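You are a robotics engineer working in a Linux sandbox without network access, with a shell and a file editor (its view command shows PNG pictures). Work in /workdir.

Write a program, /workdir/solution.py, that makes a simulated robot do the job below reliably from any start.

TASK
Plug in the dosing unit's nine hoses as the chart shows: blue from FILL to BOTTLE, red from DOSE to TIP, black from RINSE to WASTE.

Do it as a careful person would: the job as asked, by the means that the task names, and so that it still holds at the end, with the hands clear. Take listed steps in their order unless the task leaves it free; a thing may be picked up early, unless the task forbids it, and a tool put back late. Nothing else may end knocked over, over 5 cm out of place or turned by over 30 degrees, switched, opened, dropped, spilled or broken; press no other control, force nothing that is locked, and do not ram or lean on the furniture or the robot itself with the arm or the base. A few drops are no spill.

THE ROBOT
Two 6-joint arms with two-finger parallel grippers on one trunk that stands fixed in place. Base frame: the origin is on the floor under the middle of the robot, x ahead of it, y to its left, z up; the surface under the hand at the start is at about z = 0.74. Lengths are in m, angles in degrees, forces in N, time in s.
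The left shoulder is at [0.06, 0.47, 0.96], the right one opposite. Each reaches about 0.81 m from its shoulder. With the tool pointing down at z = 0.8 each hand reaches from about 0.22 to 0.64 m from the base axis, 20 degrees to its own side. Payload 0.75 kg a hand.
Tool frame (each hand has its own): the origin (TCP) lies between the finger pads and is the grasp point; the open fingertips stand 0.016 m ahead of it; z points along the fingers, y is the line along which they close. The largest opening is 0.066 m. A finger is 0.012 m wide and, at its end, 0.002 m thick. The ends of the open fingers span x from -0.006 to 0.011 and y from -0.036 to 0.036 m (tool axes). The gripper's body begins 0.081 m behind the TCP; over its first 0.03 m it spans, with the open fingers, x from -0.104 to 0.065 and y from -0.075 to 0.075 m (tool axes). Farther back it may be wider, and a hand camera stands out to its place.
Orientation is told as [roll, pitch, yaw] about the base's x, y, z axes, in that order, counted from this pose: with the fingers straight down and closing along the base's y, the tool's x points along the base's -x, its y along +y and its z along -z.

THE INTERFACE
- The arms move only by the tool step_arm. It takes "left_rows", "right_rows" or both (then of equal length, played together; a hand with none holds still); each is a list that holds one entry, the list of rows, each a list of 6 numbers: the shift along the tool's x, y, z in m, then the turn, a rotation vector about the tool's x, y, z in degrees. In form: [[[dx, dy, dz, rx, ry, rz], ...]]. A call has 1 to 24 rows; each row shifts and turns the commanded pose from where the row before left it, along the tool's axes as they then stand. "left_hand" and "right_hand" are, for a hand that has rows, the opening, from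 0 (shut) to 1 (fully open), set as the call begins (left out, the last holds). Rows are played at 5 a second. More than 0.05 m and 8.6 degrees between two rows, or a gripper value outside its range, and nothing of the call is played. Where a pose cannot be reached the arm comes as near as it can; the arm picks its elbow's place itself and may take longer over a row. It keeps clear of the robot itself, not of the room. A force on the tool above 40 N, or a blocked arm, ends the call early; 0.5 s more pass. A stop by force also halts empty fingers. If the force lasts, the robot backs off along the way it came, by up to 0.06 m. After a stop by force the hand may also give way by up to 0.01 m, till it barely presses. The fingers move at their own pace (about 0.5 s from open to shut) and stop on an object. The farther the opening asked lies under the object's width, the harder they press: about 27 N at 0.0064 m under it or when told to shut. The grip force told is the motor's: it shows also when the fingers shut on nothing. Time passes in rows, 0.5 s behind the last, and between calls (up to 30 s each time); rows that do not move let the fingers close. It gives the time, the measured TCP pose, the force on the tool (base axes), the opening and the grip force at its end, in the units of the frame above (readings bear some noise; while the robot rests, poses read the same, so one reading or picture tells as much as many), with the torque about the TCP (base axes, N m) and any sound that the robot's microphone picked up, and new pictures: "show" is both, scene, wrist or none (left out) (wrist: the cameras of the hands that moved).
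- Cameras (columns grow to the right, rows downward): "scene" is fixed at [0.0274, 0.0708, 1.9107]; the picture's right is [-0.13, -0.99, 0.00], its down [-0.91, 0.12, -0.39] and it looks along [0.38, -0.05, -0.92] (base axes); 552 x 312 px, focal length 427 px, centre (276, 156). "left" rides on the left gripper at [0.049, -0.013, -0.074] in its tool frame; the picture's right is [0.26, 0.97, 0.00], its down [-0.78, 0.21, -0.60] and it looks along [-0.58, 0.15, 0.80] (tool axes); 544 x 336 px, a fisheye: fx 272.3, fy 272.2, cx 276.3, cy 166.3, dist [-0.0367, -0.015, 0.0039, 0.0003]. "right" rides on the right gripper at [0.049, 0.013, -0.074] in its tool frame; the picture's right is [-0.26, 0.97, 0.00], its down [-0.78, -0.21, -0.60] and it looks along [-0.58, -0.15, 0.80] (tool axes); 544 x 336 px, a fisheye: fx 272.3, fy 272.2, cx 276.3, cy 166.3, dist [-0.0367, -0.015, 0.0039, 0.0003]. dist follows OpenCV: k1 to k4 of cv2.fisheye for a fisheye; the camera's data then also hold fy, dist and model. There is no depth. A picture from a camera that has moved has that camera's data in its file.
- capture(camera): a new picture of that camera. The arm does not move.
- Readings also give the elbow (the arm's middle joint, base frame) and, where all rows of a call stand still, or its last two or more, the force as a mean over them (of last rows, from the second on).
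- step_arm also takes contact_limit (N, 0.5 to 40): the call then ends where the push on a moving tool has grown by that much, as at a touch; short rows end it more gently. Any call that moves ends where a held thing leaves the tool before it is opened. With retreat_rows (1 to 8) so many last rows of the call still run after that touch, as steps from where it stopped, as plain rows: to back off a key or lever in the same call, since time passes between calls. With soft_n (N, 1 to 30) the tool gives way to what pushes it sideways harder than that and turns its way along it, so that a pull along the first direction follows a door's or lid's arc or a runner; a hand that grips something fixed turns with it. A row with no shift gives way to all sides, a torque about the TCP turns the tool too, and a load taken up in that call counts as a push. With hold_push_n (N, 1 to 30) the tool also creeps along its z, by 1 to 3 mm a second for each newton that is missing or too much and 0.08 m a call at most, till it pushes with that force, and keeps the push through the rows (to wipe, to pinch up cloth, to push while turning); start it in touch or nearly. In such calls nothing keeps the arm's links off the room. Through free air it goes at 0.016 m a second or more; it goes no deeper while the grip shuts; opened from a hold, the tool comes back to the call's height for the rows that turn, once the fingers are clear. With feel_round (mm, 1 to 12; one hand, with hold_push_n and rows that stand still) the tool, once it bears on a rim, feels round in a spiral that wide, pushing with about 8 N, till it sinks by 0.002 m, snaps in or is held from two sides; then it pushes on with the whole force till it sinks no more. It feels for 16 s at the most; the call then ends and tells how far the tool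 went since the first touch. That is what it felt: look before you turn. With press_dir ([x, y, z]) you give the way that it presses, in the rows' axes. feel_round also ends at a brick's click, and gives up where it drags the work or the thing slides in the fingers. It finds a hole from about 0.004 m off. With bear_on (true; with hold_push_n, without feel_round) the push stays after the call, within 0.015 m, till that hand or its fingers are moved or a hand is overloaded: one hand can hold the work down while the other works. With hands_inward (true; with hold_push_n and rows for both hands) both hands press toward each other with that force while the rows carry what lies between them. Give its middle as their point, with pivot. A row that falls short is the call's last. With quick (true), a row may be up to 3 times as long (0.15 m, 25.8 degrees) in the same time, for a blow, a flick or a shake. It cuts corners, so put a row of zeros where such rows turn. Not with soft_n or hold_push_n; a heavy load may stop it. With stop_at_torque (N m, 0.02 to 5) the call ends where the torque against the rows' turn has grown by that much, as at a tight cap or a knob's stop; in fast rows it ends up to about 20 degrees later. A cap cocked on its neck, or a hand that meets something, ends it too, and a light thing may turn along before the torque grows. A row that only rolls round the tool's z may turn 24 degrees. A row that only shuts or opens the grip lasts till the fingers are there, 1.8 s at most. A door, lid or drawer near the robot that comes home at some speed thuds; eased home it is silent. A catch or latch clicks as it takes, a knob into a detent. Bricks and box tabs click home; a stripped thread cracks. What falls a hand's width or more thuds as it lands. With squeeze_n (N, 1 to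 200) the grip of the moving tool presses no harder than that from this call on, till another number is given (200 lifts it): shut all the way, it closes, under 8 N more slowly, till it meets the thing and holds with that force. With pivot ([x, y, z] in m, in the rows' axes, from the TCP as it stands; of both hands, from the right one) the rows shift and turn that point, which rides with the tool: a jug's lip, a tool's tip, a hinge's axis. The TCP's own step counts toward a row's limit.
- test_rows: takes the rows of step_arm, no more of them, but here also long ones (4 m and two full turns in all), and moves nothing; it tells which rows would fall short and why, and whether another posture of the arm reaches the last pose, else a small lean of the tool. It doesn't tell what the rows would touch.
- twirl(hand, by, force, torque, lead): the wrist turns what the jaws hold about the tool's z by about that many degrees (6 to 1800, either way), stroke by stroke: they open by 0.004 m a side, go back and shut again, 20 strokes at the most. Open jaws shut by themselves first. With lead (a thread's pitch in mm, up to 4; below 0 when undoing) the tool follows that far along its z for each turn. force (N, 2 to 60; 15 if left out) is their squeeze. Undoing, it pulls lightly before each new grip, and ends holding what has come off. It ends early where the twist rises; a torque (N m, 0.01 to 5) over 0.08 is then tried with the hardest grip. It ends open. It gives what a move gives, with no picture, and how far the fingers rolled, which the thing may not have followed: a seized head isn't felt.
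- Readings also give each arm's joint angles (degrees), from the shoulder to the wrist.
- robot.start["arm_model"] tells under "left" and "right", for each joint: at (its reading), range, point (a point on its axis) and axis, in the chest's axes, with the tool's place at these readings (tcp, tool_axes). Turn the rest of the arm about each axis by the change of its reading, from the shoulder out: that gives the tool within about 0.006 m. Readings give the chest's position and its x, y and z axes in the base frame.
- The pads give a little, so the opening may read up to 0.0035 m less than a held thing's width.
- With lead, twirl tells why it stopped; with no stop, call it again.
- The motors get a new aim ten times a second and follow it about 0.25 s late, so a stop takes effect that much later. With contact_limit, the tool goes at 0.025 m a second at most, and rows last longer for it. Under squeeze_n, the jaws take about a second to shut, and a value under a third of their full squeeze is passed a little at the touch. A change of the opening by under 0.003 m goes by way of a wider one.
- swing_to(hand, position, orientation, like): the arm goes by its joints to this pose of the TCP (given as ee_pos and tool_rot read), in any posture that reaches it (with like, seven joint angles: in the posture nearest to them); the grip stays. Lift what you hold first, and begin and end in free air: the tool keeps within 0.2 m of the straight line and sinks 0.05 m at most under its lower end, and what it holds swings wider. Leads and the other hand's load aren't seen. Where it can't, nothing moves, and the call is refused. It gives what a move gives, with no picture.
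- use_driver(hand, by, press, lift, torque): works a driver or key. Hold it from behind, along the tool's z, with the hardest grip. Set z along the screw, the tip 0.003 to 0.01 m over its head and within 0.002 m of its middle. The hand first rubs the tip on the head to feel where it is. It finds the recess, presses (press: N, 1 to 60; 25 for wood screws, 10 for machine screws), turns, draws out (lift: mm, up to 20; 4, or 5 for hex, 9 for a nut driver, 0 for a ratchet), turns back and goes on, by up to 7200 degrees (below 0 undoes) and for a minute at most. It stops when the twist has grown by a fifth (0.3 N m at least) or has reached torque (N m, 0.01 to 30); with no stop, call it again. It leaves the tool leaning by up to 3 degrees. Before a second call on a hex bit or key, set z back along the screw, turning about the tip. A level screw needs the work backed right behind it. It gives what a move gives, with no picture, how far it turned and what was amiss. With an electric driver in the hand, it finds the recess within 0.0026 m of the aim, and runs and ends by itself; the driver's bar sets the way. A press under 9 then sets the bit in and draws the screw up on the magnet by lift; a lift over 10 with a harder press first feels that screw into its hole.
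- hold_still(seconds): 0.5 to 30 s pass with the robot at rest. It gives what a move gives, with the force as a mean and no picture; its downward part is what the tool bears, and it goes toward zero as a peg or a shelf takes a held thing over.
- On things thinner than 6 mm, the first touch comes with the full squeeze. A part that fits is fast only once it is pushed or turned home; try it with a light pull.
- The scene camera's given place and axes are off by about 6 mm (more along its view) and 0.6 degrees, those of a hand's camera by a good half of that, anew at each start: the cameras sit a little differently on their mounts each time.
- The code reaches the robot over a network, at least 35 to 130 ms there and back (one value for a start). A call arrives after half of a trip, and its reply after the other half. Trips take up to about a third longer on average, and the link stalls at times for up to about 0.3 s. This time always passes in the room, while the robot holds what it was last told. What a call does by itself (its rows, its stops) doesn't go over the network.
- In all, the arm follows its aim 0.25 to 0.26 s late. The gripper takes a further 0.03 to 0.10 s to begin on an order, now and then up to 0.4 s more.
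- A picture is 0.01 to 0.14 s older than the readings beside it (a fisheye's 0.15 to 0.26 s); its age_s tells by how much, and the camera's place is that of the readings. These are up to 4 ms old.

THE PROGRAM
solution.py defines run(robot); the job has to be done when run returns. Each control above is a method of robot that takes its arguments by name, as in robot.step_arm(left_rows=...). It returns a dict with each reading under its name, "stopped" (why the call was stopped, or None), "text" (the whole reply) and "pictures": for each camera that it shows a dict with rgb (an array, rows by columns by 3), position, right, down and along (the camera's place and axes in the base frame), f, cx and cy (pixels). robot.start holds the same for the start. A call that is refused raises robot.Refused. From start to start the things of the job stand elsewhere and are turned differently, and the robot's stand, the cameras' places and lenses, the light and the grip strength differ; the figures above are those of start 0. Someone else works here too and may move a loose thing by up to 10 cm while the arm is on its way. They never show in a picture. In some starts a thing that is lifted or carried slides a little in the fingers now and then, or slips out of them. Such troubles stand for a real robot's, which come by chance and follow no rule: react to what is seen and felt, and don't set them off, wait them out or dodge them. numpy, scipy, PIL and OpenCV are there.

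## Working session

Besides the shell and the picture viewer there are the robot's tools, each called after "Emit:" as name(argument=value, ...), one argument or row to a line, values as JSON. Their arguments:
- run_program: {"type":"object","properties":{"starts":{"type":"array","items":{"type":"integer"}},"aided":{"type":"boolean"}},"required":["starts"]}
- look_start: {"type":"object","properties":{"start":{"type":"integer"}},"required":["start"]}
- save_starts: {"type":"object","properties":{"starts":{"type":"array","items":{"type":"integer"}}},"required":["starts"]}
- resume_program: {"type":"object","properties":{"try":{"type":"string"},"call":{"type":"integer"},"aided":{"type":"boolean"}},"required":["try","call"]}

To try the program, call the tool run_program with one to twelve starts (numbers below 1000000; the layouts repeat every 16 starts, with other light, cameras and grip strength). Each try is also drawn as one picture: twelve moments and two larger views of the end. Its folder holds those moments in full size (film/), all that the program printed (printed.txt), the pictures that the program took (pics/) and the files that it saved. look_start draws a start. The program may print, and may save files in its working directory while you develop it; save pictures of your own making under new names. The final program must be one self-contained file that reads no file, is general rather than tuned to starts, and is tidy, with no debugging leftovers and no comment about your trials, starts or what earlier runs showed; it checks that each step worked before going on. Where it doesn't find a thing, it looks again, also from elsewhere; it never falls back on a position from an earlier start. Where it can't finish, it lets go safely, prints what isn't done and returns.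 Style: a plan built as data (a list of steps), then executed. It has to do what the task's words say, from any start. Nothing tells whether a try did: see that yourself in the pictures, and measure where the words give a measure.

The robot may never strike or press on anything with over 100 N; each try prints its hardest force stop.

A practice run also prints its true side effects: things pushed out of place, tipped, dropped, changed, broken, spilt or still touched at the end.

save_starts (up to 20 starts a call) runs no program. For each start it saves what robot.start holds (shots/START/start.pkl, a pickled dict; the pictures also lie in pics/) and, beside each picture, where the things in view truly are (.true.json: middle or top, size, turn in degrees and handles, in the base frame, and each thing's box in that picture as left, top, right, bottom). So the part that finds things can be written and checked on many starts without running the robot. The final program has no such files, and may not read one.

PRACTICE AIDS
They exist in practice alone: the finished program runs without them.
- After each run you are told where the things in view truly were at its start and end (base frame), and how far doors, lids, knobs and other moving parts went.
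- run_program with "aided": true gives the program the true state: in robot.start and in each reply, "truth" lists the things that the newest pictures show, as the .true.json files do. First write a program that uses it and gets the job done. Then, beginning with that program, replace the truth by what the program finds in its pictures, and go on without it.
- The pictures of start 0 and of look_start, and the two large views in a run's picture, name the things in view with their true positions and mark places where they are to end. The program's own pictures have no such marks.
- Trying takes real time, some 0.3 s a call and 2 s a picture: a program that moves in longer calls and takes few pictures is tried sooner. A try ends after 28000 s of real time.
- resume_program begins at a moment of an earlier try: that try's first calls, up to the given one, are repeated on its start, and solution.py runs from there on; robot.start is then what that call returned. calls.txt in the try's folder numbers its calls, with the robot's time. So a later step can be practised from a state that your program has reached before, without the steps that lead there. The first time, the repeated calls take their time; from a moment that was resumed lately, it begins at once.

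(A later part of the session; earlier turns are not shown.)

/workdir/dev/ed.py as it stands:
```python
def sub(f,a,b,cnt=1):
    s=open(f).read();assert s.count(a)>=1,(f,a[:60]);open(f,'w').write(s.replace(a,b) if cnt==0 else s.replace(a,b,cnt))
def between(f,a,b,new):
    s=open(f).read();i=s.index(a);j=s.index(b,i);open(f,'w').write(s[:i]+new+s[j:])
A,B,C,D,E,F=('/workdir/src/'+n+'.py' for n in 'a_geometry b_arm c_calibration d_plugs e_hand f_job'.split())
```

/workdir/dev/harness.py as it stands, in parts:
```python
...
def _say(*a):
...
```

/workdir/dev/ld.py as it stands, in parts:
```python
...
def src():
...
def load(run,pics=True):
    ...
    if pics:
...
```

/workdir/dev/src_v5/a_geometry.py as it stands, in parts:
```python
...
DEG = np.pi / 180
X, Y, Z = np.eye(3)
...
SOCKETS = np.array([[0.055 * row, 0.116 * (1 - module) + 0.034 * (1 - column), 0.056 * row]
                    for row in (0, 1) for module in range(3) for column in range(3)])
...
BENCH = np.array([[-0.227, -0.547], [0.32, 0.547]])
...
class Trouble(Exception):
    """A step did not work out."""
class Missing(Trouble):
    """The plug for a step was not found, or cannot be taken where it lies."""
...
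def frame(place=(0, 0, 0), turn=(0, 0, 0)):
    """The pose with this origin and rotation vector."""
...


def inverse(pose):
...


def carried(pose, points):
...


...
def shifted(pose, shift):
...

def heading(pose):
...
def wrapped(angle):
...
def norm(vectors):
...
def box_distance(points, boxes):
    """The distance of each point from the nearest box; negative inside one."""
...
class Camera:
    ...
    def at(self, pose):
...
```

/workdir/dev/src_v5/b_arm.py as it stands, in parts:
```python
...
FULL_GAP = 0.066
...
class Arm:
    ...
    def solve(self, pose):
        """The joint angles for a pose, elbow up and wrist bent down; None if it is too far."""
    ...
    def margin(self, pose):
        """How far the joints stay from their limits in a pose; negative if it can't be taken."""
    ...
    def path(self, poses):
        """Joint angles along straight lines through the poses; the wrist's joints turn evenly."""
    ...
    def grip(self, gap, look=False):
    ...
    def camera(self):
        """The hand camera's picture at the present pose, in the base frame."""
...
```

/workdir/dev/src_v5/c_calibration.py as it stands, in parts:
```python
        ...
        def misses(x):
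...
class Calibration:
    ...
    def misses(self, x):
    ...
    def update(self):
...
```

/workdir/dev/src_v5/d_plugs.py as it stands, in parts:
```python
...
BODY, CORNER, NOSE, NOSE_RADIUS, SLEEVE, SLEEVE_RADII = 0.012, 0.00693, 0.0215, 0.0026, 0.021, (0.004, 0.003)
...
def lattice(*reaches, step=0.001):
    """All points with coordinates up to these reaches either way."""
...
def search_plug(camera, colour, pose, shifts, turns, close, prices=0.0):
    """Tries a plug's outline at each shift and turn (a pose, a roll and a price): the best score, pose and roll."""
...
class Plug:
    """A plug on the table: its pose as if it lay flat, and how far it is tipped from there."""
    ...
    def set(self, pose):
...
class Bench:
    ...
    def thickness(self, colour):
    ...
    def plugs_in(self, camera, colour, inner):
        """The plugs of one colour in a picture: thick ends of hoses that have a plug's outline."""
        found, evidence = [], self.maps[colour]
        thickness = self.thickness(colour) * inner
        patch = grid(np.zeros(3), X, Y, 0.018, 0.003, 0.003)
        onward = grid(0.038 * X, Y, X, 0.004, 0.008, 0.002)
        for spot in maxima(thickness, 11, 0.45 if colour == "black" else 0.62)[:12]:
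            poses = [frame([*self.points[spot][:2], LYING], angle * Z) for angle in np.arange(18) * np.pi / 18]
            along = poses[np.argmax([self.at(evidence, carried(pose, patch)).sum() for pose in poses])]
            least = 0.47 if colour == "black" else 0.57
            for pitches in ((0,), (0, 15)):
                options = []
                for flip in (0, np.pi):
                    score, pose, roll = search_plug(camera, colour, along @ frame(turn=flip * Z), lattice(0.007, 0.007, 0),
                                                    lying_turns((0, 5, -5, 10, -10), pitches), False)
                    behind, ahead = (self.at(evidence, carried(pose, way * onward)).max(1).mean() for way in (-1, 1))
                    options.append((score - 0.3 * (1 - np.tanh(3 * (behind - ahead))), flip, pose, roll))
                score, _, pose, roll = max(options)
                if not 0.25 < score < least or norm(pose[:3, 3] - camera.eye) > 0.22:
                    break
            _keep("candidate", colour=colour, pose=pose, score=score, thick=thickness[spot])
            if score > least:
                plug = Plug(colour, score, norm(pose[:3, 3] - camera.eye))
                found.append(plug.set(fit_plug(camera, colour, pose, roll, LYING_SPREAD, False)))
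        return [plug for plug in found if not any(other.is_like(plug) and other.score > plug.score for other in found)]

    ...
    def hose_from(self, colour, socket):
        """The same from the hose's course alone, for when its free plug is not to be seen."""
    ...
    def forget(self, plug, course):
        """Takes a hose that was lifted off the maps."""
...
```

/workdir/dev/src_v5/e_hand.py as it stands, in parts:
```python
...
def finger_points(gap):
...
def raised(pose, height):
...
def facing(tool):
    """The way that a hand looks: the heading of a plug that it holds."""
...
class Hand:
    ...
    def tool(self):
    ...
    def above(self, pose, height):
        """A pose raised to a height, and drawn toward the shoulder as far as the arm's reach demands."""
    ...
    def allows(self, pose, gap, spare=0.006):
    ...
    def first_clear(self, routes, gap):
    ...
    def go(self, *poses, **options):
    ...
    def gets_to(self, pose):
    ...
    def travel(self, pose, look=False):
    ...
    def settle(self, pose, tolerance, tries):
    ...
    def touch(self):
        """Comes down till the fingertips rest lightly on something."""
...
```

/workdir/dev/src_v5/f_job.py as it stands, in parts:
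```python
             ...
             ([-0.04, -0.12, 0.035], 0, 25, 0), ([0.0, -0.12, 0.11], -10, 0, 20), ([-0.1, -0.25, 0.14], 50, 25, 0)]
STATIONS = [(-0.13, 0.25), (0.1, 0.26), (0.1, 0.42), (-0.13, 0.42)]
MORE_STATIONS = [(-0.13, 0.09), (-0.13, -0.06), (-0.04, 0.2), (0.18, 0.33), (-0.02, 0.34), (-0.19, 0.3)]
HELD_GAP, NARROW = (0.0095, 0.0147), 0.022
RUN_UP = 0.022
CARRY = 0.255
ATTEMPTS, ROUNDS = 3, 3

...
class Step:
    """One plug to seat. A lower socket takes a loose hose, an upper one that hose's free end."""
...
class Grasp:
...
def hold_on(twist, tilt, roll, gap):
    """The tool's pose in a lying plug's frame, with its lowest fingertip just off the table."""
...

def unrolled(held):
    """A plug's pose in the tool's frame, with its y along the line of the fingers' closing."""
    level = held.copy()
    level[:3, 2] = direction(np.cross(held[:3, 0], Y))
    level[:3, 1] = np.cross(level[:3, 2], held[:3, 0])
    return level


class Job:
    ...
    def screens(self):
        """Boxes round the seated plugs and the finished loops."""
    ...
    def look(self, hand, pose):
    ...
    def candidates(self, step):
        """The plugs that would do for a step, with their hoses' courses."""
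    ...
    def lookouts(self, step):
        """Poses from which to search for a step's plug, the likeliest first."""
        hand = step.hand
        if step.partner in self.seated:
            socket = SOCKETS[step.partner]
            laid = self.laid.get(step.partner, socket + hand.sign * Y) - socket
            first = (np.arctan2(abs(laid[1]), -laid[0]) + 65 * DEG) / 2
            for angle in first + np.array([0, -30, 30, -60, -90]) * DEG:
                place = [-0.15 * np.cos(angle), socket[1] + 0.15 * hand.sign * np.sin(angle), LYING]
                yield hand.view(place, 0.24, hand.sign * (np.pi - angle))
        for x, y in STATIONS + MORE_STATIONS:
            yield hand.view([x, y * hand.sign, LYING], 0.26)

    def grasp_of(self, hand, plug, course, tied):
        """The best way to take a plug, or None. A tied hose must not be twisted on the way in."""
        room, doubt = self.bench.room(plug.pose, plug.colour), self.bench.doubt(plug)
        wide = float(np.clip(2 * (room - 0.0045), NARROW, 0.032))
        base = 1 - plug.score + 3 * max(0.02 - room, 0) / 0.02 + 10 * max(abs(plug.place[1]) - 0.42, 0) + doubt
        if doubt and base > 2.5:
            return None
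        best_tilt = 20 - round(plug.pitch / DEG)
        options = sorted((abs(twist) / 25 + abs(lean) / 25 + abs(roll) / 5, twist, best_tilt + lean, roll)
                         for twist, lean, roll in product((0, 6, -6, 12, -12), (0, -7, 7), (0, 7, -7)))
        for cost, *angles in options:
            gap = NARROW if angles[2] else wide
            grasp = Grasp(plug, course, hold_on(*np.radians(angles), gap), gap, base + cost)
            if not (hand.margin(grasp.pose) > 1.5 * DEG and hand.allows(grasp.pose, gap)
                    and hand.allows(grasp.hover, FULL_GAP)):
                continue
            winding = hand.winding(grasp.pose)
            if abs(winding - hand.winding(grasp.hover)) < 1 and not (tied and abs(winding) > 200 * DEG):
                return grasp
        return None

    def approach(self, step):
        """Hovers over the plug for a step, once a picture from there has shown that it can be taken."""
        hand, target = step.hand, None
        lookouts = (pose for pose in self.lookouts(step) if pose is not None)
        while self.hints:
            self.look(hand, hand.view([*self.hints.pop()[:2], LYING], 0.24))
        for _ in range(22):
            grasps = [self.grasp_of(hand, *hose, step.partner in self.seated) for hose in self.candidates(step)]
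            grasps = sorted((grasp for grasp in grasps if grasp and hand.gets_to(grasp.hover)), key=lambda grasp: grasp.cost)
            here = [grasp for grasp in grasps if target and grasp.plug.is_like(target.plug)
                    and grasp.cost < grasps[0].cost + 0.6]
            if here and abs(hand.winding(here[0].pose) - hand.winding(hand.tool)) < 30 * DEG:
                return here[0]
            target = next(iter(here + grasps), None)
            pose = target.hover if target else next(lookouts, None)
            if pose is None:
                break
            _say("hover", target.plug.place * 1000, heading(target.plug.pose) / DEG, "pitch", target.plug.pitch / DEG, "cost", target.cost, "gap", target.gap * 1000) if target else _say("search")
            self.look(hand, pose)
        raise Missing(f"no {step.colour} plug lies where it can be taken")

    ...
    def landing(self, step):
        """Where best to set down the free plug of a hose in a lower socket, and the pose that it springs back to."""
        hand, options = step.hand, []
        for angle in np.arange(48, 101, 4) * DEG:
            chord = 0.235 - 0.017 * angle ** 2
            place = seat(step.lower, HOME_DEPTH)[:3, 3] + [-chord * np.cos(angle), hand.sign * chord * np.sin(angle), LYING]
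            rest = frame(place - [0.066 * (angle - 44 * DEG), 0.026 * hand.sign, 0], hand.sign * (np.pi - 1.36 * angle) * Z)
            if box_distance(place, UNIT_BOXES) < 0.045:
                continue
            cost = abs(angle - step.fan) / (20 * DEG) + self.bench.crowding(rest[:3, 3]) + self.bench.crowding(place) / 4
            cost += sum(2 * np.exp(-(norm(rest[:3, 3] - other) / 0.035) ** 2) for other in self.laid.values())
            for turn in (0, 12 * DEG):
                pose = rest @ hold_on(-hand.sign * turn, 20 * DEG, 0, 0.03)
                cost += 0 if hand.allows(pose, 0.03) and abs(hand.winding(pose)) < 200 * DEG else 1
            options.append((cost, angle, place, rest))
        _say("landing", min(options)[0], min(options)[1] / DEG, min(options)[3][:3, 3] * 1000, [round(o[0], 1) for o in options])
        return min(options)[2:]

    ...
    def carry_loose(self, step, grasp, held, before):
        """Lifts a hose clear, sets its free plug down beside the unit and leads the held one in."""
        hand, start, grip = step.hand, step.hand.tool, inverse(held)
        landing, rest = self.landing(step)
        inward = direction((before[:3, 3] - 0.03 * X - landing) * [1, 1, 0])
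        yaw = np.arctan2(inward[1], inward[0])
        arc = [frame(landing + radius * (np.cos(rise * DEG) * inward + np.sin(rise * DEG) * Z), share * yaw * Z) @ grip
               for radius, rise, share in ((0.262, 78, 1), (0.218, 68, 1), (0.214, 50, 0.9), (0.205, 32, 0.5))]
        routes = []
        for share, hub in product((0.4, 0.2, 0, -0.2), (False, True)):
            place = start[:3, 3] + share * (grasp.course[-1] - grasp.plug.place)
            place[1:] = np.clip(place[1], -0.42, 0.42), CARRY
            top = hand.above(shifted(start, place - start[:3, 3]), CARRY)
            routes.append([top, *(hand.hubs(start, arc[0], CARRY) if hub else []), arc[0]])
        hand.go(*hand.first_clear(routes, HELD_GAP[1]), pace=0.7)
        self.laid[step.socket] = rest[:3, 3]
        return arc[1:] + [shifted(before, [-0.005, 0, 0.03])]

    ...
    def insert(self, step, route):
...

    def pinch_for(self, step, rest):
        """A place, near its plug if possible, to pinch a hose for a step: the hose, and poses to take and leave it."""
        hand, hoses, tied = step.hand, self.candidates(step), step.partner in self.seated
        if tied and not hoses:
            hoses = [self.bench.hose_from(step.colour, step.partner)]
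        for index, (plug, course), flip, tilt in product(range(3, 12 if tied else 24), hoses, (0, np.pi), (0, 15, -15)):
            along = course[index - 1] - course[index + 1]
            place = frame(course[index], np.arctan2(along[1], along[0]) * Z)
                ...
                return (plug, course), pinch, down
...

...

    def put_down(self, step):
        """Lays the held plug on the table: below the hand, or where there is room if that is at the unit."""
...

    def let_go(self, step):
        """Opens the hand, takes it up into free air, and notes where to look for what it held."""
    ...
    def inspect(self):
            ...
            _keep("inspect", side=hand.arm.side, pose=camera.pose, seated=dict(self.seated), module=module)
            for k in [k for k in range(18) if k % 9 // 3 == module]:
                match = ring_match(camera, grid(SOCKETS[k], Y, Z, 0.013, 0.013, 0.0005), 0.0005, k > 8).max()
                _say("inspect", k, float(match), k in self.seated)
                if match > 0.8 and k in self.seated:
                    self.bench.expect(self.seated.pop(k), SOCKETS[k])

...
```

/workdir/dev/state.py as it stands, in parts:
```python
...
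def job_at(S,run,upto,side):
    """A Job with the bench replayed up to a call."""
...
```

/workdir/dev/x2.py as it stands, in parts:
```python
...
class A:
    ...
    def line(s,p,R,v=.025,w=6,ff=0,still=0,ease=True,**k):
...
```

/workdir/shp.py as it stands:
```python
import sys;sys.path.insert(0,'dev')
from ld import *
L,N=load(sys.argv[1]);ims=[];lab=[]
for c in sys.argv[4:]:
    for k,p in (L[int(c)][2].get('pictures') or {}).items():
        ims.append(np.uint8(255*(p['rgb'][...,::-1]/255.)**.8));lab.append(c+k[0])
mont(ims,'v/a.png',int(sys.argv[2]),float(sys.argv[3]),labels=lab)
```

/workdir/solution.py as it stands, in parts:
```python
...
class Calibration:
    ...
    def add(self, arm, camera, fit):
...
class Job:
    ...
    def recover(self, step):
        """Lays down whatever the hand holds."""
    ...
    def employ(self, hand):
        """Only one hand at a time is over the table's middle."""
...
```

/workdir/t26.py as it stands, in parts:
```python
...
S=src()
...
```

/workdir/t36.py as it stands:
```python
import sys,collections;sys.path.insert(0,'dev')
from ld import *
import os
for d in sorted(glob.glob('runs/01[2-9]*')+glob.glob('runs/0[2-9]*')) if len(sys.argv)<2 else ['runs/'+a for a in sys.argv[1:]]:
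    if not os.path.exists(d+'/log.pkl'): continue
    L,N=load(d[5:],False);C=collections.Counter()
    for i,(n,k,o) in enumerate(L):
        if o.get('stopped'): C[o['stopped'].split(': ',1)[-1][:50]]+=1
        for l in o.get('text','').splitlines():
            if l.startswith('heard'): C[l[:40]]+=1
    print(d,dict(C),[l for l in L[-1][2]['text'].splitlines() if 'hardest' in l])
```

```bash
cd /workdir; python3 - <<'E'
import sys;sys.path.insert(0,'dev')
from ed import *
sub(D,'''            for pitches in ((0,), (0, 15)):
                options = []
                for flip in (0, np.pi):
                    score, pose, roll = search_plug(camera, colour, along @ frame(turn=flip * Z), lattice(0.007, 0.007, 0),
''','''            for pitches, reach in (((0,), 0.007), ((0, 15), 0.02)):
                options = []
                for flip in (0, np.pi):
                    score, pose, roll = search_plug(camera, colour, along @ frame(turn=flip * Z), lattice(reach, 0.007, 0),
''')
sub(D,'''                if not 0.25 < score < least or norm(pose[:3, 3] - camera.eye) > 0.22:
''','''                if score > least or thickness[spot] + score < 0.75 or norm(pose[:3, 3] - camera.eye) > 0.22:
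''')
sub(F,'STATIONS = [(-0.13, 0.25), (0.1, 0.26), (0.1, 0.42), (-0.13, 0.42)]\nMORE_STATIONS = [(-0.13, 0.09), (-0.13, -0.06),','STATIONS = [(-0.13, 0.1), (-0.13, 0.25), (0.1, 0.26), (0.1, 0.42), (-0.13, 0.42)]\nMORE_STATIONS = [(-0.13, -0.06),')
between(F,'    def grasp_of(','    def approach(','''    def keeps_off(self, pose, gap):
        """Whether the fingers' ends stay out of the seated plugs and the finished loops."""
        return not self.seated or box_distance(carried(pose, finger_points(gap)[:16]), np.array(self.screens())).min() > 0

    def grasp_of(self, hand, plug, course, tied):
        """The best way to take a plug, or None. A tied hose must not be twisted on the way in."""
        room, doubt = self.bench.room(plug.pose, plug.colour), self.bench.doubt(plug)
        wide = float(np.clip(2 * (room - 0.0045), NARROW, 0.032))
        base = 1 - plug.score + 3 * max(0.02 - room, 0) / 0.02 + 10 * max(abs(plug.place[1]) - 0.42, 0) + doubt
        if doubt and base > 2.5:
            return None
        # A loose hose near the front of the unit goes first, as it would be in the way later.
        base += 0 if tied else 5 * norm(course[:, :2] + 0.1 * X[:2]).min()
        for cost, twist, lean, roll in HOLDS:
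            gap = NARROW if roll else max(wide, NARROW + 0.0004 * (abs(twist) - 10))
            hold = hold_on(twist * DEG, (20 + lean) * DEG - plug.pitch, roll * DEG, gap)
            grasp = Grasp(plug, course, hold, gap, base + cost)
            if not (hand.margin(grasp.pose) > 1.5 * DEG and hand.allows(grasp.pose, gap)
                    and hand.allows(grasp.hover, FULL_GAP) and self.keeps_off(grasp.pose, gap)):
                continue
            winding = hand.winding(grasp.pose)
            if abs(winding - hand.winding(grasp.hover)) < 1 and not (tied and abs(winding) > 200 * DEG):
                return grasp
        return None

''')
sub(F,'HELD_GAP, NARROW =','''# Ways to take a plug, the best first: cost, twist, lean and roll of the hand in degrees.
HOLDS = sorted((abs(twist) / 25 + abs(lean) / 25 + abs(roll) / 5, twist, lean, roll)
               for twist, lean, roll in product((0, 6, -6, 12, -12, 20, -20, 28, -28), (0, -7, 7), (0, 7, -7))
               if abs(twist) < 15 or not roll)
HELD_GAP, NARROW =''')
between(F,'    def pinch_for(','    def put_down(','''    def places_on(self, step):
        """Where a hose for a step lies open: the hose, the pose there, and how far that is from its plug."""
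        hoses, tied = self.candidates(step), step.partner in self.seated
        if tied and not hoses:
            hoses = [self.bench.hose_from(step.colour, step.partner)]
        for plug, course in hoses:
            if plug.score > 0.55 and not self.bench.doubt(plug):
                yield (plug, course), plug.pose, 0.0
            for index in range(3, 12 if tied else 24):
                along = course[index - 1] - course[index + 1]
                if self.bench.at(self.bench.maps[step.colour], course[index - 2:index + 5]).mean() > 0.55:
                    yield (plug, course), frame(course[index], np.arctan2(along[1], along[0]) * Z), BODY + 0.006 * index

    def pinch_for(self, step, rest):
        """Any way at all to take a hose for a step: the hose, and the poses to take it and to leave it."""
        hand, options = step.hand, []
        for hose, place, back in self.places_on(step):
            if self.bench.room(place, step.colour) > 0.014:
                options += [(back / 0.05 + abs(twist) / 30 + abs(tilt) / 30 + abs(roll) / 8, hose, place, back,
                             np.radians([twist + flip, tilt, roll]))
                            for flip, twist, tilt, roll in product((0, 180), (0, 15, -15), (0, 15, -15, 30),
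                                                                   (0,) if back else (0, 8, -8, 15, -15))]
        for _, hose, place, back, angles in sorted(options, key=lambda option: option[0]):
            hold = hold_on(*angles, NARROW)
            pinch, down = place @ hold, rest @ frame([-back, 0, 0.008]) @ hold
            if (hand.allows(pinch, NARROW) and self.keeps_off(pinch, NARROW)
                    and hand.allows(down, NARROW) and self.keeps_off(down, NARROW)
                    and abs(hand.winding(down) - hand.winding(pinch)) < np.pi
                    and hand.allows(raised(pinch, 0.05), FULL_GAP) and hand.gets_to(raised(pinch, 0.05))):
                return hose, pinch, down
        self.bench.misses.clear()
        raise Missing(f"no {step.colour} hose lies where it can be taken")

    def draw_out(self, step):
        """Moves a hose whose plug cannot be taken for plugging in, so that this plug lies where there is room."""
        hand, (_, rest) = step.hand, self.landing(step)
        hose, pinch, down = self.pinch_for(step, rest)
        for _ in range(3):
            self.look(hand, raised(pinch, 0.05))
            hose, pinch, down = self.pinch_for(step, rest)
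            if norm(pinch[:2, 3] - hand.tool[:2, 3]) < 0.025:
                break
        _say("draw out", pinch[:3, 3] * 1000, facing(pinch) / DEG, pinch[:3, 2], down[:3, 3] * 1000, facing(down) / DEG)
        hand.travel(raised(pinch, 0.05))
        hand.arm.grip(NARROW)
        hand.go(shifted(pinch, 0.013 * Z), pace=0.5)
        hand.settle(shifted(pinch, 0.013 * Z), 0.0015, 3)
        hand.go(shifted(pinch, 0.002 * Z), pace=0.2)
        hand.touch()
        hand.arm.grip(0.001)
        _say("  pinched", hand.arm.gap * 1000)
        if not 0.002 < hand.arm.gap < HELD_GAP[1]:
            raise Trouble("the fingers did not get the hose")
        heights = (0.02, 0.05) if step.partner in self.seated else (0.1, 0.14)
        routes = [[hand.above(pinch, height), hand.above(down, height), down] for height in heights]
        hand.go(*hand.first_clear(routes, NARROW), pace=0.5)
        self.bench.forget(*hose)
        self.let_go(step)

''')
sub(F,'''            cost += sum(2 * np.exp(-(norm(rest[:3, 3] - other) / 0.035) ** 2) for other in self.laid.values())
''','''            cost += sum(3 * np.exp(-(min(beside(rest, other), beside(other, rest)) / 0.025) ** 2)
                        for socket, other in self.laid.items() if socket != step.lower)
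''')
sub(F,'''def unrolled(held):''','''def beside(plug, other):
    """How far a plug lies from another and from the last stretch of that one's hose; both are poses."""
    along, across, _ = carried(inverse(other), plug[:3, 3])
    return np.hypot(along - np.clip(along, -0.12, NOSE), across)


def unrolled(held):''')
sub(F,'self.laid[step.socket] = rest[:3, 3]','self.laid[step.socket] = rest')
sub(F,'laid = self.laid.get(step.partner, socket + hand.sign * Y) - socket','laid = self.laid.get(step.partner, frame(socket + hand.sign * Y))[:3, 3] - socket')
sub(F,'[round(o[0], 1) for o in options]','np.array([o[0] for o in options])')
sub(F,'for k in [k for k in range(18) if k % 9 // 3 == module]:','for k in range(len(SOCKETS)):')
sub(F,'''                _say("inspect", k, float(match), k in self.seated)
''','''                _say("inspect", k, float(match), k in self.seated) if k % 9 // 3 == module else 0
''')
sub(F,'ATTEMPTS, ROUNDS = 3, 3','ATTEMPTS, ROUNDS = 3, 4')
E
python3 dev/names.py; python3 t47.py 021_start37 271 right
cat > t50.py <<'E'
import sys,time;sys.path.insert(0,'dev')
from state import *
from t26 import drawbench,S
job,hand,L,N=job_at(S,'021_start37',271,'right')
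job.seated={3:'blue',12:'blue',5:'red',13:'red',4:'black',14:'black',8:'blue'}; job.partners={3:12,12:3,5:13,13:5,4:14,14:4,8:15,15:8,7:16,16:7}
step=S.Step(hand,'red',7,16,76*S.DEG)
_,rest=job.landing(step)
for n in range(2):
    t=time.time();hose,pinch,down=job.pinch_for(step,rest)
    print(pinch[:3,3]*1000,S.facing(pinch)/S.DEG,pinch[:3,2],down[:3,3]*1000,S.facing(down)/S.DEG,time.time()-t)
    job.seated.update({15:'blue',6:'black',17:'black'});job.partners.update({6:17,17:6})
E
python3 t50.py
```

```text
undefined {} {}
unused []
blue [ -49.73 -322.35] -56 score 0.98 sup 0.93 room 11 (np.float64(2.08), True)
red [ -86.52 -138.71] 154 score 0.95 sup 0.75 room 30 (np.float64(1.9), True)
red [ 129.59 -243.07] -26 score 0.96 sup 0.76 room 30 None
black [ 116.97 -347.64] -10 score 0.85 sup 0.81 room 30 (np.float64(1.72), True)
black [-119.05 -309.56] 173 score 0.91 sup 0.81 room 30 (np.float64(1.88), True)
black [ -26.33 -327.05] 175 score 0.51 sup 0.67 room 30 (np.float64(2.67), True)
black [-151.52  264.13] -174 score 0.77 sup 0.87 room 30 None
blue [-100.4   173.33] -163 score 0.86 sup 0.85 room 10 None
black [-47.52 278.52] 6 score 0.47 sup 0.48 room 30 None
blue [128.29 242.39] 17 score 0.80 sup 0.86 room 30 None
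red [-63.26 325.28] -173 score 0.79 sup 0.89 room 9 None
blue [116.48 449.68] 11 score 0.95 sup 0.64 room 30 None
black [ 86.24 297.11] 7 score 0.90 sup 0.87 room 30 None
red [170.87 365.89] 10 score 0.86 sup 0.89 room 30 None
[ -86.52 -138.71  -18.  ] -25.83548652314012 [ 0. -0. -1.] [-149.15 -271.36  -10.  ] 76.16000000000001 0.15034937858581543
[ 129.29 -244.69  -16.21] -10.554146066961215 [ 0.03  0.14 -0.99] [-150.81 -271.39   -8.21] -88.83999999999999 0.20447373390197754
```

```bash
cd /workdir; cat > t51.py <<'E'
import sys,time;sys.path.insert(0,'dev')
from ld import *
S=src();DEG=S.DEG
L,N=load('021_start37',False)
class R: start=L[0][2]
rng=np.random.default_rng(int(sys.argv[1])); job=S.Job(R)
job.bench.room=lambda *a:0.03; job.bench.at=lambda im,p:np.ones(p.shape[:-1]); job.bench.crowding=lambda p:0
im=np.full((600,1300,3),255,np.uint8); px=lambda p:(int(650-p[1]*1000),int(330-p[0]*1000))
for b in S.UNIT_BOXES: cv2.rectangle(im,px(b[0]),px(b[1]),(0,0,0))
cnt={}
for n in range(int(sys.argv[2])):
    hand=job.hands[n%2]; ux,uy=[(0.425,-0.075),(0.425,-0.125),(0.477,-0.1),(0.45,-0.075)][rng.integers(4)]
    job.calibration.unit=S.frame([ux,uy,0.774])
    for h in job.hands: h.arm.reading=h.arm.solve(h.park_pose)
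    while True:
        c=np.array([rng.uniform(-0.09,0.12),hand.sign*rng.uniform(0.19,0.48),S.LYING]); a=rng.uniform(-28,28)*DEG
        if rng.random()<0.5: d=rng.uniform(0,6.28); c[:2]+=rng.uniform(0.04,0.1)*np.array([np.cos(d),np.sin(d)])
        w=np.array([np.cos(a),np.sin(a),0]); line=c+np.linspace(-0.14,0.14,30)[:,None]*w
        if S.box_distance(line,S.UNIT_BOXES).min()>0.01 and (line[:,:2]>S.BENCH[0]).all() and (line[:,:2]<S.BENCH[1]).all(): break
    hoses=[]
    for s in (1,-1):
        p=S.Plug('red',0.95,0.2).set(S.frame(c+s*0.12*w,(a+(s<0)*np.pi)*S.Z)); hoses.append((p,p.place-s*w*(0.012+0.006*np.arange(35))[:,None]))
    gs=[job.grasp_of(hand,*h,False) for h in hoses]; ok=[g for g in gs if g and hand.gets_to(g.hover)]
    kind='direct' if ok else 'none'
    if ok and min(abs(S.wrapped(S.facing(g.pose)-S.heading(g.plug.pose))) for g in ok)>15*DEG: kind='twist'
    if not ok:
        job.candidates=lambda st:hoses; step=S.Step(hand,'red',1 if hand.sign>0 else 7,10 if hand.sign>0 else 16,76*DEG)
        try: job.pinch_for(step,job.landing(step)[1]); kind='regrasp'
        except S.Missing: pass
    cnt[kind]=cnt.get(kind,0)+1
    cv2.line(im,px(line[0]),px(line[-1]),dict(direct=(215,215,215),twist=(0,180,0),regrasp=(255,0,0),none=(0,0,255))[kind],1)
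print(cnt);cv2.imwrite('v/a.png',im)
E
time python3 t51.py 0 500
```

```text
{'direct': 482, 'twist': 14, 'regrasp': 3, 'none': 1}
real	0m35.225s
user	0m35.333s
sys	0m0.084s
```

View /workdir/v/a.png

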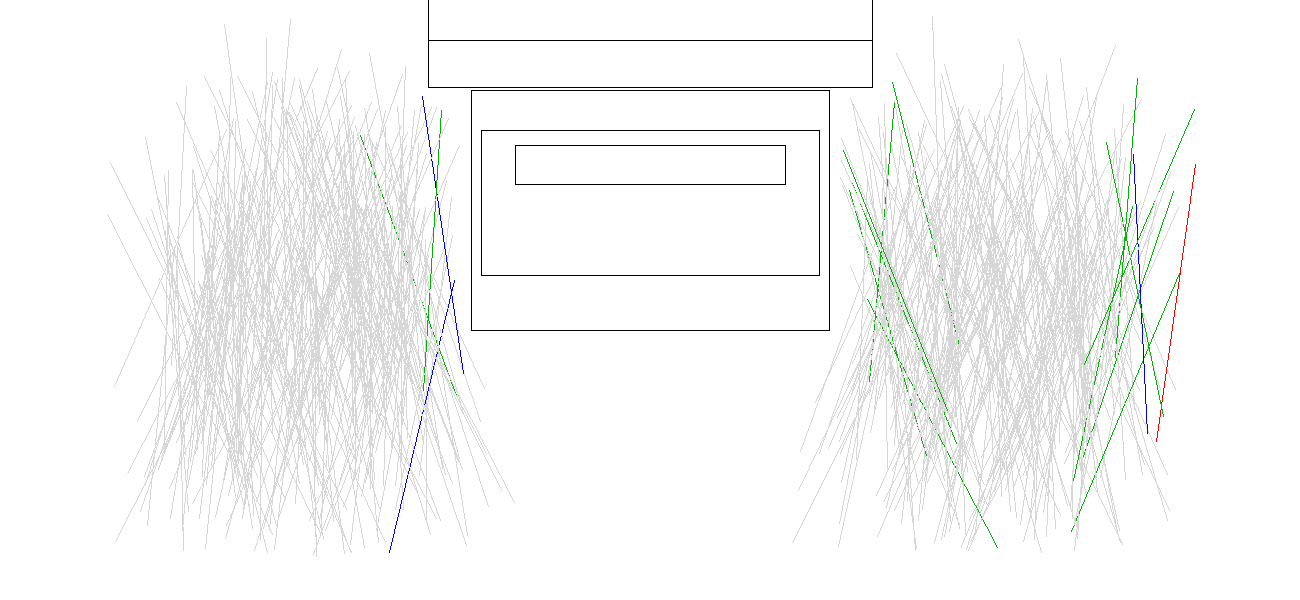

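```bash
cd /workdir; cat dev/mkx.sh; cat > dev/x7.py <<'E'


# ==== experiment: force big twists and re-laying by the plug
HOLDS[:] = sorted((c - abs(t) / 10, t, l, r) for c, t, l, r in HOLDS)
_approach = Job.approach
_drawn = set()
_hold_on = hold_on
def _attempt(self, step, last_resort, _a=Job.attempt):
    global hold_on
    if step.socket not in _drawn and not step.upper:
        _drawn.add(step.socket); self.employ(step.hand)
        extra = [15, -8, 8, -15][len(_drawn) % 4] * DEG
        hold_on = lambda t, l, r, g: _hold_on(t, l, r + (extra if g == NARROW else 0), g)
        try: self.draw_out(step)
        except Trouble as t:
            _say("TROUBLE", t); self.recover(step)
        hold_on = _hold_on
    _a(self, step, last_resort)
Job.attempt = _attempt
_STEPS = 6
E
dev/mkx.sh dev/x7.py; tail -3 solution.py
```

```text
#!/bin/bash
cd /workdir; cat src/*.py $1 dev/harness.py > solution.py; echo "_STEPS = 99" >> solution.py; python3 -m py_compile solution.py
                if 'rgb' in p: p['png'] = cv2.imencode('.png', p.pop('rgb'))[1]
        _pickle.dump((_LOG, _NOTES), open('log.pkl', 'wb'))
_STEPS = 99
```

Emit:
run_program(
  starts=[37,46],
)

```text
start 37: the program ran to its end; ended at 2521 s after 1043 calls; force stops 0; side effects: none; picture: runs/022_start37/film.png
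truly, at the start (base frame, m): blue hose middle [0.44, 0.134, 0.743]; blue hose plug middle [0.325, 0.099, 0.746], turned -177.0 degrees; blue hose plug middle [0.555, 0.169, 0.746], turned -144.0 degrees; blue hose middle [0.474, -0.392, 0.743]; blue hose plug middle [0.363, -0.345, 0.746], turned -174.0 degrees; blue hose plug middle [0.582, -0.445, 0.746], turned -136.0 degrees; blue hose middle [0.425, 0.352, 0.743]; blue hose plug middle [0.307, 0.328, 0.746], turned 177.0 degrees; blue hose plug middle [0.543, 0.374, 0.746], turned -150.0 degrees; red hose middle [0.49, -0.545, 0.743]; red hose plug middle [0.376, -0.509, 0.746], turned 156.0 degrees; red hose plug middle [0.605, -0.582, 0.746], turned 173.0 degrees; red hose middle [0.479, 0.271, 0.743]; red hose plug middle [0.361, 0.252, 0.746], turned -177.0 degrees; red hose plug middle [0.598, 0.29, 0.746], turned -160.0 degrees; red hose middle [0.446, -0.267, 0.743]
truly, at the end (base frame, m): blue hose middle [0.406, 0.043, 0.824]; blue hose plug middle [0.412, 0.041, 0.776], turned 87.0 degrees; blue hose plug middle [0.472, 0.083, 0.814], turned 133.0 degrees; blue hose middle [0.384, -0.197, 0.806]; blue hose plug middle [0.468, -0.157, 0.832], turned -90.0 degrees; blue hose plug middle [0.413, -0.225, 0.776], turned -90.0 degrees; blue hose middle [0.382, -0.03, 0.794]; blue hose plug middle [0.413, -0.041, 0.776], turned 91.0 degrees; blue hose plug middle [0.468, -0.041, 0.831], turned -82.0 degrees; red hose middle [0.378, -0.199, 0.803]; red hose plug middle [0.413, -0.191, 0.776], turned -90.0 degrees; red hose plug middle [0.468, -0.191, 0.832], turned 82.0 degrees; red hose middle [0.385, 0.051, 0.815]; red hose plug middle [0.413, 0.075, 0.776], turned 90.0 degrees; red hose plug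 middle [0.468, 0.041, 0.831], turned -90.0 degrees; red hose middle [0.381, -0.099, 0.801]
blue hose into ALKALI FILL: the fingers did not get round the plug
blue hose into ACID FILL: no blue plug lies where it can be taken
blue hose into ACID FILL: no blue plug lies where it can be taken
blue hose into ACID FILL: no blue hose lies where it can be taken
blue hose into ACID FILL: no blue plug lies where it can be taken
blue hose into ACID FILL: no blue plug lies where it can be taken
blue hose into ACID FILL: no blue hose lies where it can be taken
blue hose into ACID FILL: no blue plug lies where it can be taken
blue hose into ACID FILL: no blue plug lies where it can be taken
blue hose into ACID FILL: no blue hose lies where it can be taken
blue hose into ACID FILL: no blue plug lies where it can be taken
blue hose into ACID FILL: no blue plug lies where it can be taken
blue hose into ACID FILL: no blue hose lies where it can be taken
Not done: blue hose into ACID FILL

start 46: the program ran to its end; ended at 1517 s after 818 calls; force stops 1, the hardest at 40 N; side effects: none; picture: runs/022_start46/film.png
truly, at the start (base frame, m): blue hose middle [0.539, 0.157, 0.743]; blue hose plug middle [0.419, 0.144, 0.746], turned 151.0 degrees; blue hose plug middle [0.659, 0.163, 0.746], turned -129.0 degrees; blue hose middle [0.506, -0.424, 0.743]; blue hose plug middle [0.395, -0.379, 0.746], turned 130.0 degrees; blue hose plug middle [0.618, -0.469, 0.746], turned 163.0 degrees; blue hose middle [0.481, 0.349, 0.743]; blue hose plug middle [0.361, 0.348, 0.746], turned 166.0 degrees; blue hose plug middle [0.601, 0.35, 0.746], turned -160.0 degrees; red hose middle [0.515, -0.541, 0.743]; red hose plug middle [0.396, -0.526, 0.746], turned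 167.0 degrees; red hose plug middle [0.635, -0.556, 0.746], turned -176.0 degrees; red hose middle [0.461, 0.237, 0.743]; red hose plug middle [0.341, 0.238, 0.746], turned 173.0 degrees; red hose plug middle [0.581, 0.234, 0.746], turned -170.0 degrees; red hose middle [0.393, -0.263, 0.743]
truly, at the end (base frame, m): blue hose middle [0.38, 0.071, 0.796]; blue hose plug middle [0.413, 0.041, 0.776], turned -111.0 degrees; blue hose plug middle [0.468, 0.075, 0.831], turned -85.0 degrees; blue hose middle [0.387, -0.2, 0.801]; blue hose plug middle [0.413, -0.225, 0.776], turned -89.0 degrees; blue hose plug middle [0.468, -0.157, 0.832], turned 90.0 degrees; blue hose middle [0.395, -0.02, 0.787]; blue hose plug middle [0.468, -0.04, 0.832], turned 87.0 degrees; blue hose plug middle [0.413, -0.041, 0.775], turned 89.0 degrees; red hose middle [0.38, -0.202, 0.798]; red hose plug middle [0.413, -0.191, 0.776], turned -82.0 degrees; red hose plug middle [0.468, -0.191, 0.832], turned 89.0 degrees; red hose middle [0.383, 0.067, 0.815]; red hose plug middle [0.413, 0.075, 0.776], turned 90.0 degrees; red hose plug middle [0.468, 0.041, 0.831], turned -87.0 degrees; red hose middle [0.385, -0.105, 0.793]
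red hose into HARDNESS TIP: the right arm stopped: stopped in row 1 (right hand): the force on the tool passed its limit at 40 N (the readings are from after the stop); the commanded pose is now the measured one
All nine hoses are plugged in.
```

```bash
cd /workdir; grep -E "=====|hover|draw out|pinched|TROUBLE|landing" runs/022_start37/dbg.txt | cut -c1-150 | head -90; python3 t36.py 022_start37 022_start46 | cut -c1-300
```

```text
[28 94.3] landing 0.56 76.0 [-99.48 207.   -28.  ] [2.61 2.41 1.23 1.08 0.95 0.82 0.69 0.56 0.62 0.9  1.22 1.58]
[29 100.8] draw out [-118.    405.42  -16.21] 11.28 [ 0.03 -0.14 -0.99] [-97.86 206.61  -8.21] -103.36
[38 112.5]   pinched 12.3
[43 127.0] ===== blue hose into ALKALI BOTTLE left
[44 132.3] hover [-142.64  190.75  -28.  ] 117.95 pitch 0.0 cost -0.9 gap 32.0
[56 152.8] landing 0.62 76.0 [-99.48 207.   -28.  ] [2.6  2.44 1.29 1.15 1.03 0.91 0.77 0.62 0.65 0.88 1.12 1.38]
[80 193.7] ===== blue hose into ALKALI FILL left
[82 201.2] hover [-119.65  195.23  -28.  ] 84.1 pitch 0.3 cost -1.56 gap 32.0
[88 213.1] TROUBLE the fingers did not get round the plug
[93 223.3] hover [-120.98  195.42  -28.  ] 85.77 pitch 0.36 cost -0.62 gap 32.0
[126 274.5] landing 0.21 80.0 [ -89.52 -206.79  -28.  ] [1.59 1.38 1.17 0.97 0.77 0.58 0.4  0.22 0.21 0.4  0.6  0.84]
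[127 278.9] draw out [ -87.62 -140.88  -16.21] -25.46 [ 0.06  0.13 -0.99] [ -87.95 -206.26   -8.21] 108.8
[138 291.6]   pinched 12.6
[143 306.4] ===== red hose into ALKALI TIP right
[144 312.0] hover [-150.61 -182.98  -28.  ] -134.11 pitch 0.0 cost -0.79 gap 32.0
[155 336.5] landing 0.22 80.0 [ -89.52 -206.79  -28.  ] [1.62 1.47 1.33 1.14 0.9  0.66 0.44 0.24 0.22 0.4  0.58 0.78]
[181 374.8] landing 0.7 56.0 [-149.15 -155.36  -28.  ] [0.83 0.71 0.7  0.85 1.45 2.45 3.39 3.8  3.45]
[183 383.0] draw out [ 120.71 -321.64  -14.92] -1.15 [-0.01 -0.26 -0.97] [-145.75 -156.2    -6.92] -103.84
[197 399.1]   pinched 12.3
[202 413.5] ===== black hose into ALKALI WASTE right
[203 418.9] hover [-165.38 -151.05  -28.  ] -83.31 pitch 0.0 cost -1.41 gap 32.0
[214 441.4] landing 1.04 48.0 [-166.87 -139.77  -28.  ] [1.04 1.27 1.84 2.63 3.63 4.56 5.09 4.92 4.02]
[237 480.1] ===== red hose into ALKALI DOSE right
[237 480.1] hover [-115.24 -188.83  -28.  ] -78.36 pitch 0.0 cost -0.96 gap 29.2
[269 528.3] ===== black hose into ALKALI RINSE right
[274 550.8] hover [-175.6   -96.97  -28.  ] -107.91 pitch 0.22 cost 0.44 gap 32.0
[322 624.7] landing 0.23 92.0 [ -61.62 -315.05  -28.  ] [2.29 2.08 1.9  1.77 1.68 1.56 1.35 1.1  0.85 0.59 0.38 0.23 0.6  1.1 ]
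[323 628.8] draw out [ -61.88 -273.11  -14.92] -20.7 [ 0.09  0.24 -0.97] [ -58.75 -313.04   -6.92] 125.12
[332 640.3]   pinched 11.2
[337 655.5] ===== blue hose into HARDNESS BOTTLE right
[339 663.0] hover [  59.11 -235.51  -28.  ] 17.31 pitch 1.32 cost -0.21 gap 32.0
[348 680.7] landing 0.08 92.0 [ -61.62 -315.05  -28.  ] [2.28 2.08 1.89 1.74 1.63 1.49 1.28 1.04 0.79 0.54 0.3  0.08 0.27 0.46]
[370 715.5] landing 1.0 64.0 [-129.76 -282.15  -28.  ] [1.52 1.33 1.16 1.04 1.   1.12 1.48 2.04 2.97 3.44 3.19 2.47 1.82 1.52]
[371 720.1] draw out [ -47.51 -431.9   -16.21] -17.47 [-0.04 -0.13 -0.99] [-131.41 -282.07   -8.21] 87.04
[380 731.7]   pinched 12.9
[385 745.7] ===== red hose into HARDNESS TIP right
[386 750.7] hover [-166.2  -262.54  -28.  ] -133.6 pitch 0.0 cost -0.51 gap 32.0
[396 770.0] landing 1.13 60.0 [-139.61 -277.37  -28.  ] [1.56 1.4  1.25 1.13 1.15 1.46 2.16 3.09 4.22 4.66 4.19 3.13 2.15 1.65]
[419 808.7] landing 1.45 48.0 [-166.87 -221.77  -28.  ] [1.45 2.24 3.33 4.42 5.29 5.47 5.36 5.06 4.37 3.39 2.52 2.06 1.97 2.07]
[420 813.2] draw out [-104.61 -367.36  -16.21] -11.52 [ 0.03  0.14 -0.99] [-165.36 -222.47   -8.21] 65.28
[429 824.7]   pinched 12.9
[434 837.9] ===== black hose into HARDNESS WASTE right
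[435 842.2] hover [-181.68 -223.11  -28.  ] -152.85 pitch 0.0 cost -0.04 gap 32.0
[439 861.9] hover [-182.24 -222.22  -28.  ] -153.59 pitch 0.1 cost -0.06 gap 32.0
[450 884.6] landing 1.96 96.0 [ -53.32 -242.25  -28.  ] [2.23 3.38 4.52 5.34 5.82 5.72 5.46 5.11 4.39 3.37 2.49 2.04 1.96 2.08]
[489 938.3] ===== blue hose into HARDNESS FILL right
[489 938.3] hover [ -63.49 -316.47  -28.  ] -50.69 pitch 0.3 cost -1.59 gap 32.0
[519 982.2] ===== red hose into HARDNESS DOSE right
[519 982.2] hover [-158.38 -265.93  -28.  ] -110.26 pitch 0.71 cost -0.19 gap 29.2
[548 1025.2] ===== black hose into HARDNESS RINSE right
[548 1025.2] hover [ -39.34 -187.24  -28.  ] 2.02 pitch 0.2 cost 1.48 gap 22.0
[549 1028.4] hover [ -74.69 -269.55  -28.  ] -104.8 pitch 0.01 cost -1.16 gap 32.0
[551 1038.0] hover [ -77.35 -268.15  -28.  ] -58.47 pitch 0.0 cost 0.27 gap 29.2
[585 1090.1] landing 1.36 72.0 [-109.58  321.97  -28.  ] [3.56 2.25 1.96 1.72 1.52 1.4  1.36 1.42 1.61 1.89 2.09 2.   1.97 1.75]
[586 1094.8] draw out [171.41 368.68 -14.92] 8.39 [ 0.04 -0.26 -0.97] [-113.05  322.45   -6.92] 82.08
[602 1112.5]   pinched 11.5
[607 1126.8] ===== red hose into ACID TIP left
[608 1131.7] hover [-127.83  304.79  -28.  ] 84.77 pitch 0.51 cost -1.13 gap 32.0
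[619 1151.3] landing 0.64 96.0 [-53.32 310.25 -28.  ] [3.6  2.27 1.98 1.78 1.75 1.85 2.06 2.25 2.22 1.83 1.23 0.65 0.64 0.81]
[645 1193.6] landing 2.19 64.0 [-129.76  282.15  -28.  ] [3.72 2.89 2.72 2.36 2.19 2.26 2.58 3.16 4.25 5.03 5.07 4.53 3.61 2.92]
[647 1203.0] draw out [128.99 248.92 -14.92] -162.78 [ 0.08 -0.25 -0.97] [-133.26  281.97   -6.92] -87.04
[660 1217.8]   pinched 11.2
[665 1231.9] ===== blue hose into ACID BOTTLE left
[666 1236.8] hover [-168.62   68.03  -28.  ] -130.24 pitch 0.21 cost -0.92 gap 32.0
[676 1258.5] landing 2.72 100.0 [-45.69 270.43 -28.  ] [4.   3.23 3.33 3.29 3.13 2.96 2.97 3.39 4.48 5.28 5.27 4.48 3.43 2.72]
[699 1294.0] landing 1.8 52.0 [-158.27  230.15  -28.  ] [2.36 1.8  2.33 2.94 4.1  5.27 6.2  6.71 6.83 6.63 6.13 5.35 4.48 3.39]
[701 1303.6] draw out [ 49.56 278.69 -16.21] -152.54 [-0.06  0.12 -0.99] [-156.71  230.7    -8.21] -70.72
[715 1321.0]   pinched 12.9
[720 1334.2] ===== black hose into ACID WASTE left
[721 1338.7] hover [-114.81  289.9   -28.  ] 126.02 pitch 0.11 cost -0.36 gap 29.2
[730 1358.5] landing 1.39 52.0 [-158.27  230.15  -28.  ] [2.21 1.39 1.58 1.94 2.99 4.22 5.37 6.16 6.51 6.36 5.87 5.09 4.27 3.24]
[754 1397.4] ===== black hose into ACID RINSE left
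[754 1397.4] hover [-191.21  178.34  -28.  ] 159.31 pitch 0.44 cost -0.91 gap 32.0
[757 1411.7] hover [-153.96  232.12  -28.  ] 94.22 pitch 0.0 cost 0.63 gap 29.2
[790 1468.1] ===== red hose into ACID DOSE left
[797 1505.0] hover [-115.    220.86  -28.  ] 84.33 pitch 0.0 cost -1.62 gap 32.0
[801 1523.3] hover [-115.68  220.33  -28.  ] 85.55 pitch 0.41 cost -1.02 gap 29.2
[806 1548.0] hover [-115.84  220.06  -28.  ] 85.55 pitch 0.7 cost -1.03 gap 29.2
[814 1585.8] hover [-116.77  220.38  -28.  ] 84.54 pitch 0.47 cost -1.63 gap 32.0
[846 1633.2] ===== blue hose into ACID FILL left
[846 1633.2] hover [-117.48  274.39  -28.  ] 84.01 pitch 0.1 cost -1.36 gap 32.0
[869 1737.9] TROUBLE no blue plug lies where it can be taken
[869 1737.9] ===== blue hose into ACID FILL left
[891 1839.2] TROUBLE no blue plug lies where it can be taken
[891 1839.2] landing 0.15 72.0 [-109.58  287.97  -28.  ] [2.19 0.98 0.77 0.57 0.36 0.15 0.15 0.34 0.54 0.74 0.94 1.14 1.35 1.55]
[891 1839.2] TROUBLE no blue hose lies where it can be taken
[896 1858.1] ===== blue hose into ACID FILL left
[918 1958.7] TROUBLE no blue plug lies where it can be taken
[918 1958.7] ===== blue hose into ACID FILL left
[940 2060.9] TROUBLE no blue plug lies where it can be taken
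runs/022_start37 {'heard: snap': 17} []
runs/022_start46 {'heard: snap': 18, 'the force on the tool passed its limit at 40 N (th': 1} ['stops so far: 1, the hardest at 40 N']
```

View /workdir/runs/022_start37/film.png

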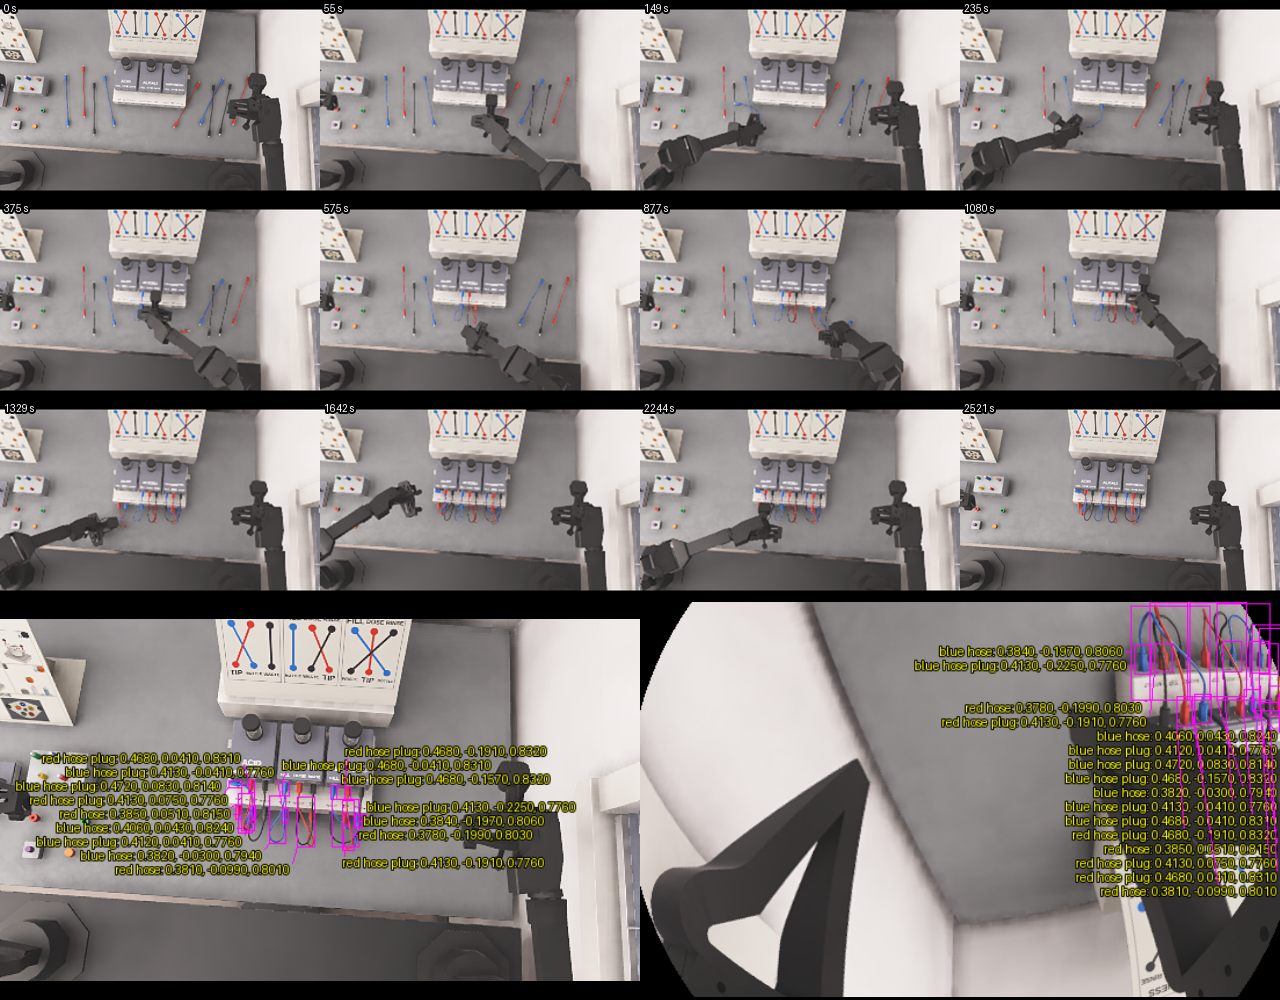

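```bash
cd /workdir; cat > t52.py <<'E'
import sys;sys.path.insert(0,'dev')
from ld import *
L,N=load(sys.argv[1],False)
print([i for i,(n,k,o) in enumerate(L) if o.get('pictures') and int(sys.argv[2])<=i<=int(sys.argv[3])])
E
python3 t52.py 022_start37 790 850; python3 shp.py 022_start37 3 0.95 797 814 815 816 823 824 825 847 848 849 893 892
```

```text
[791, 794, 797, 798, 801, 804, 806, 808, 809, 810, 811, 812, 813, 814, 815, 816, 827, 828, 829, 847, 848]
```

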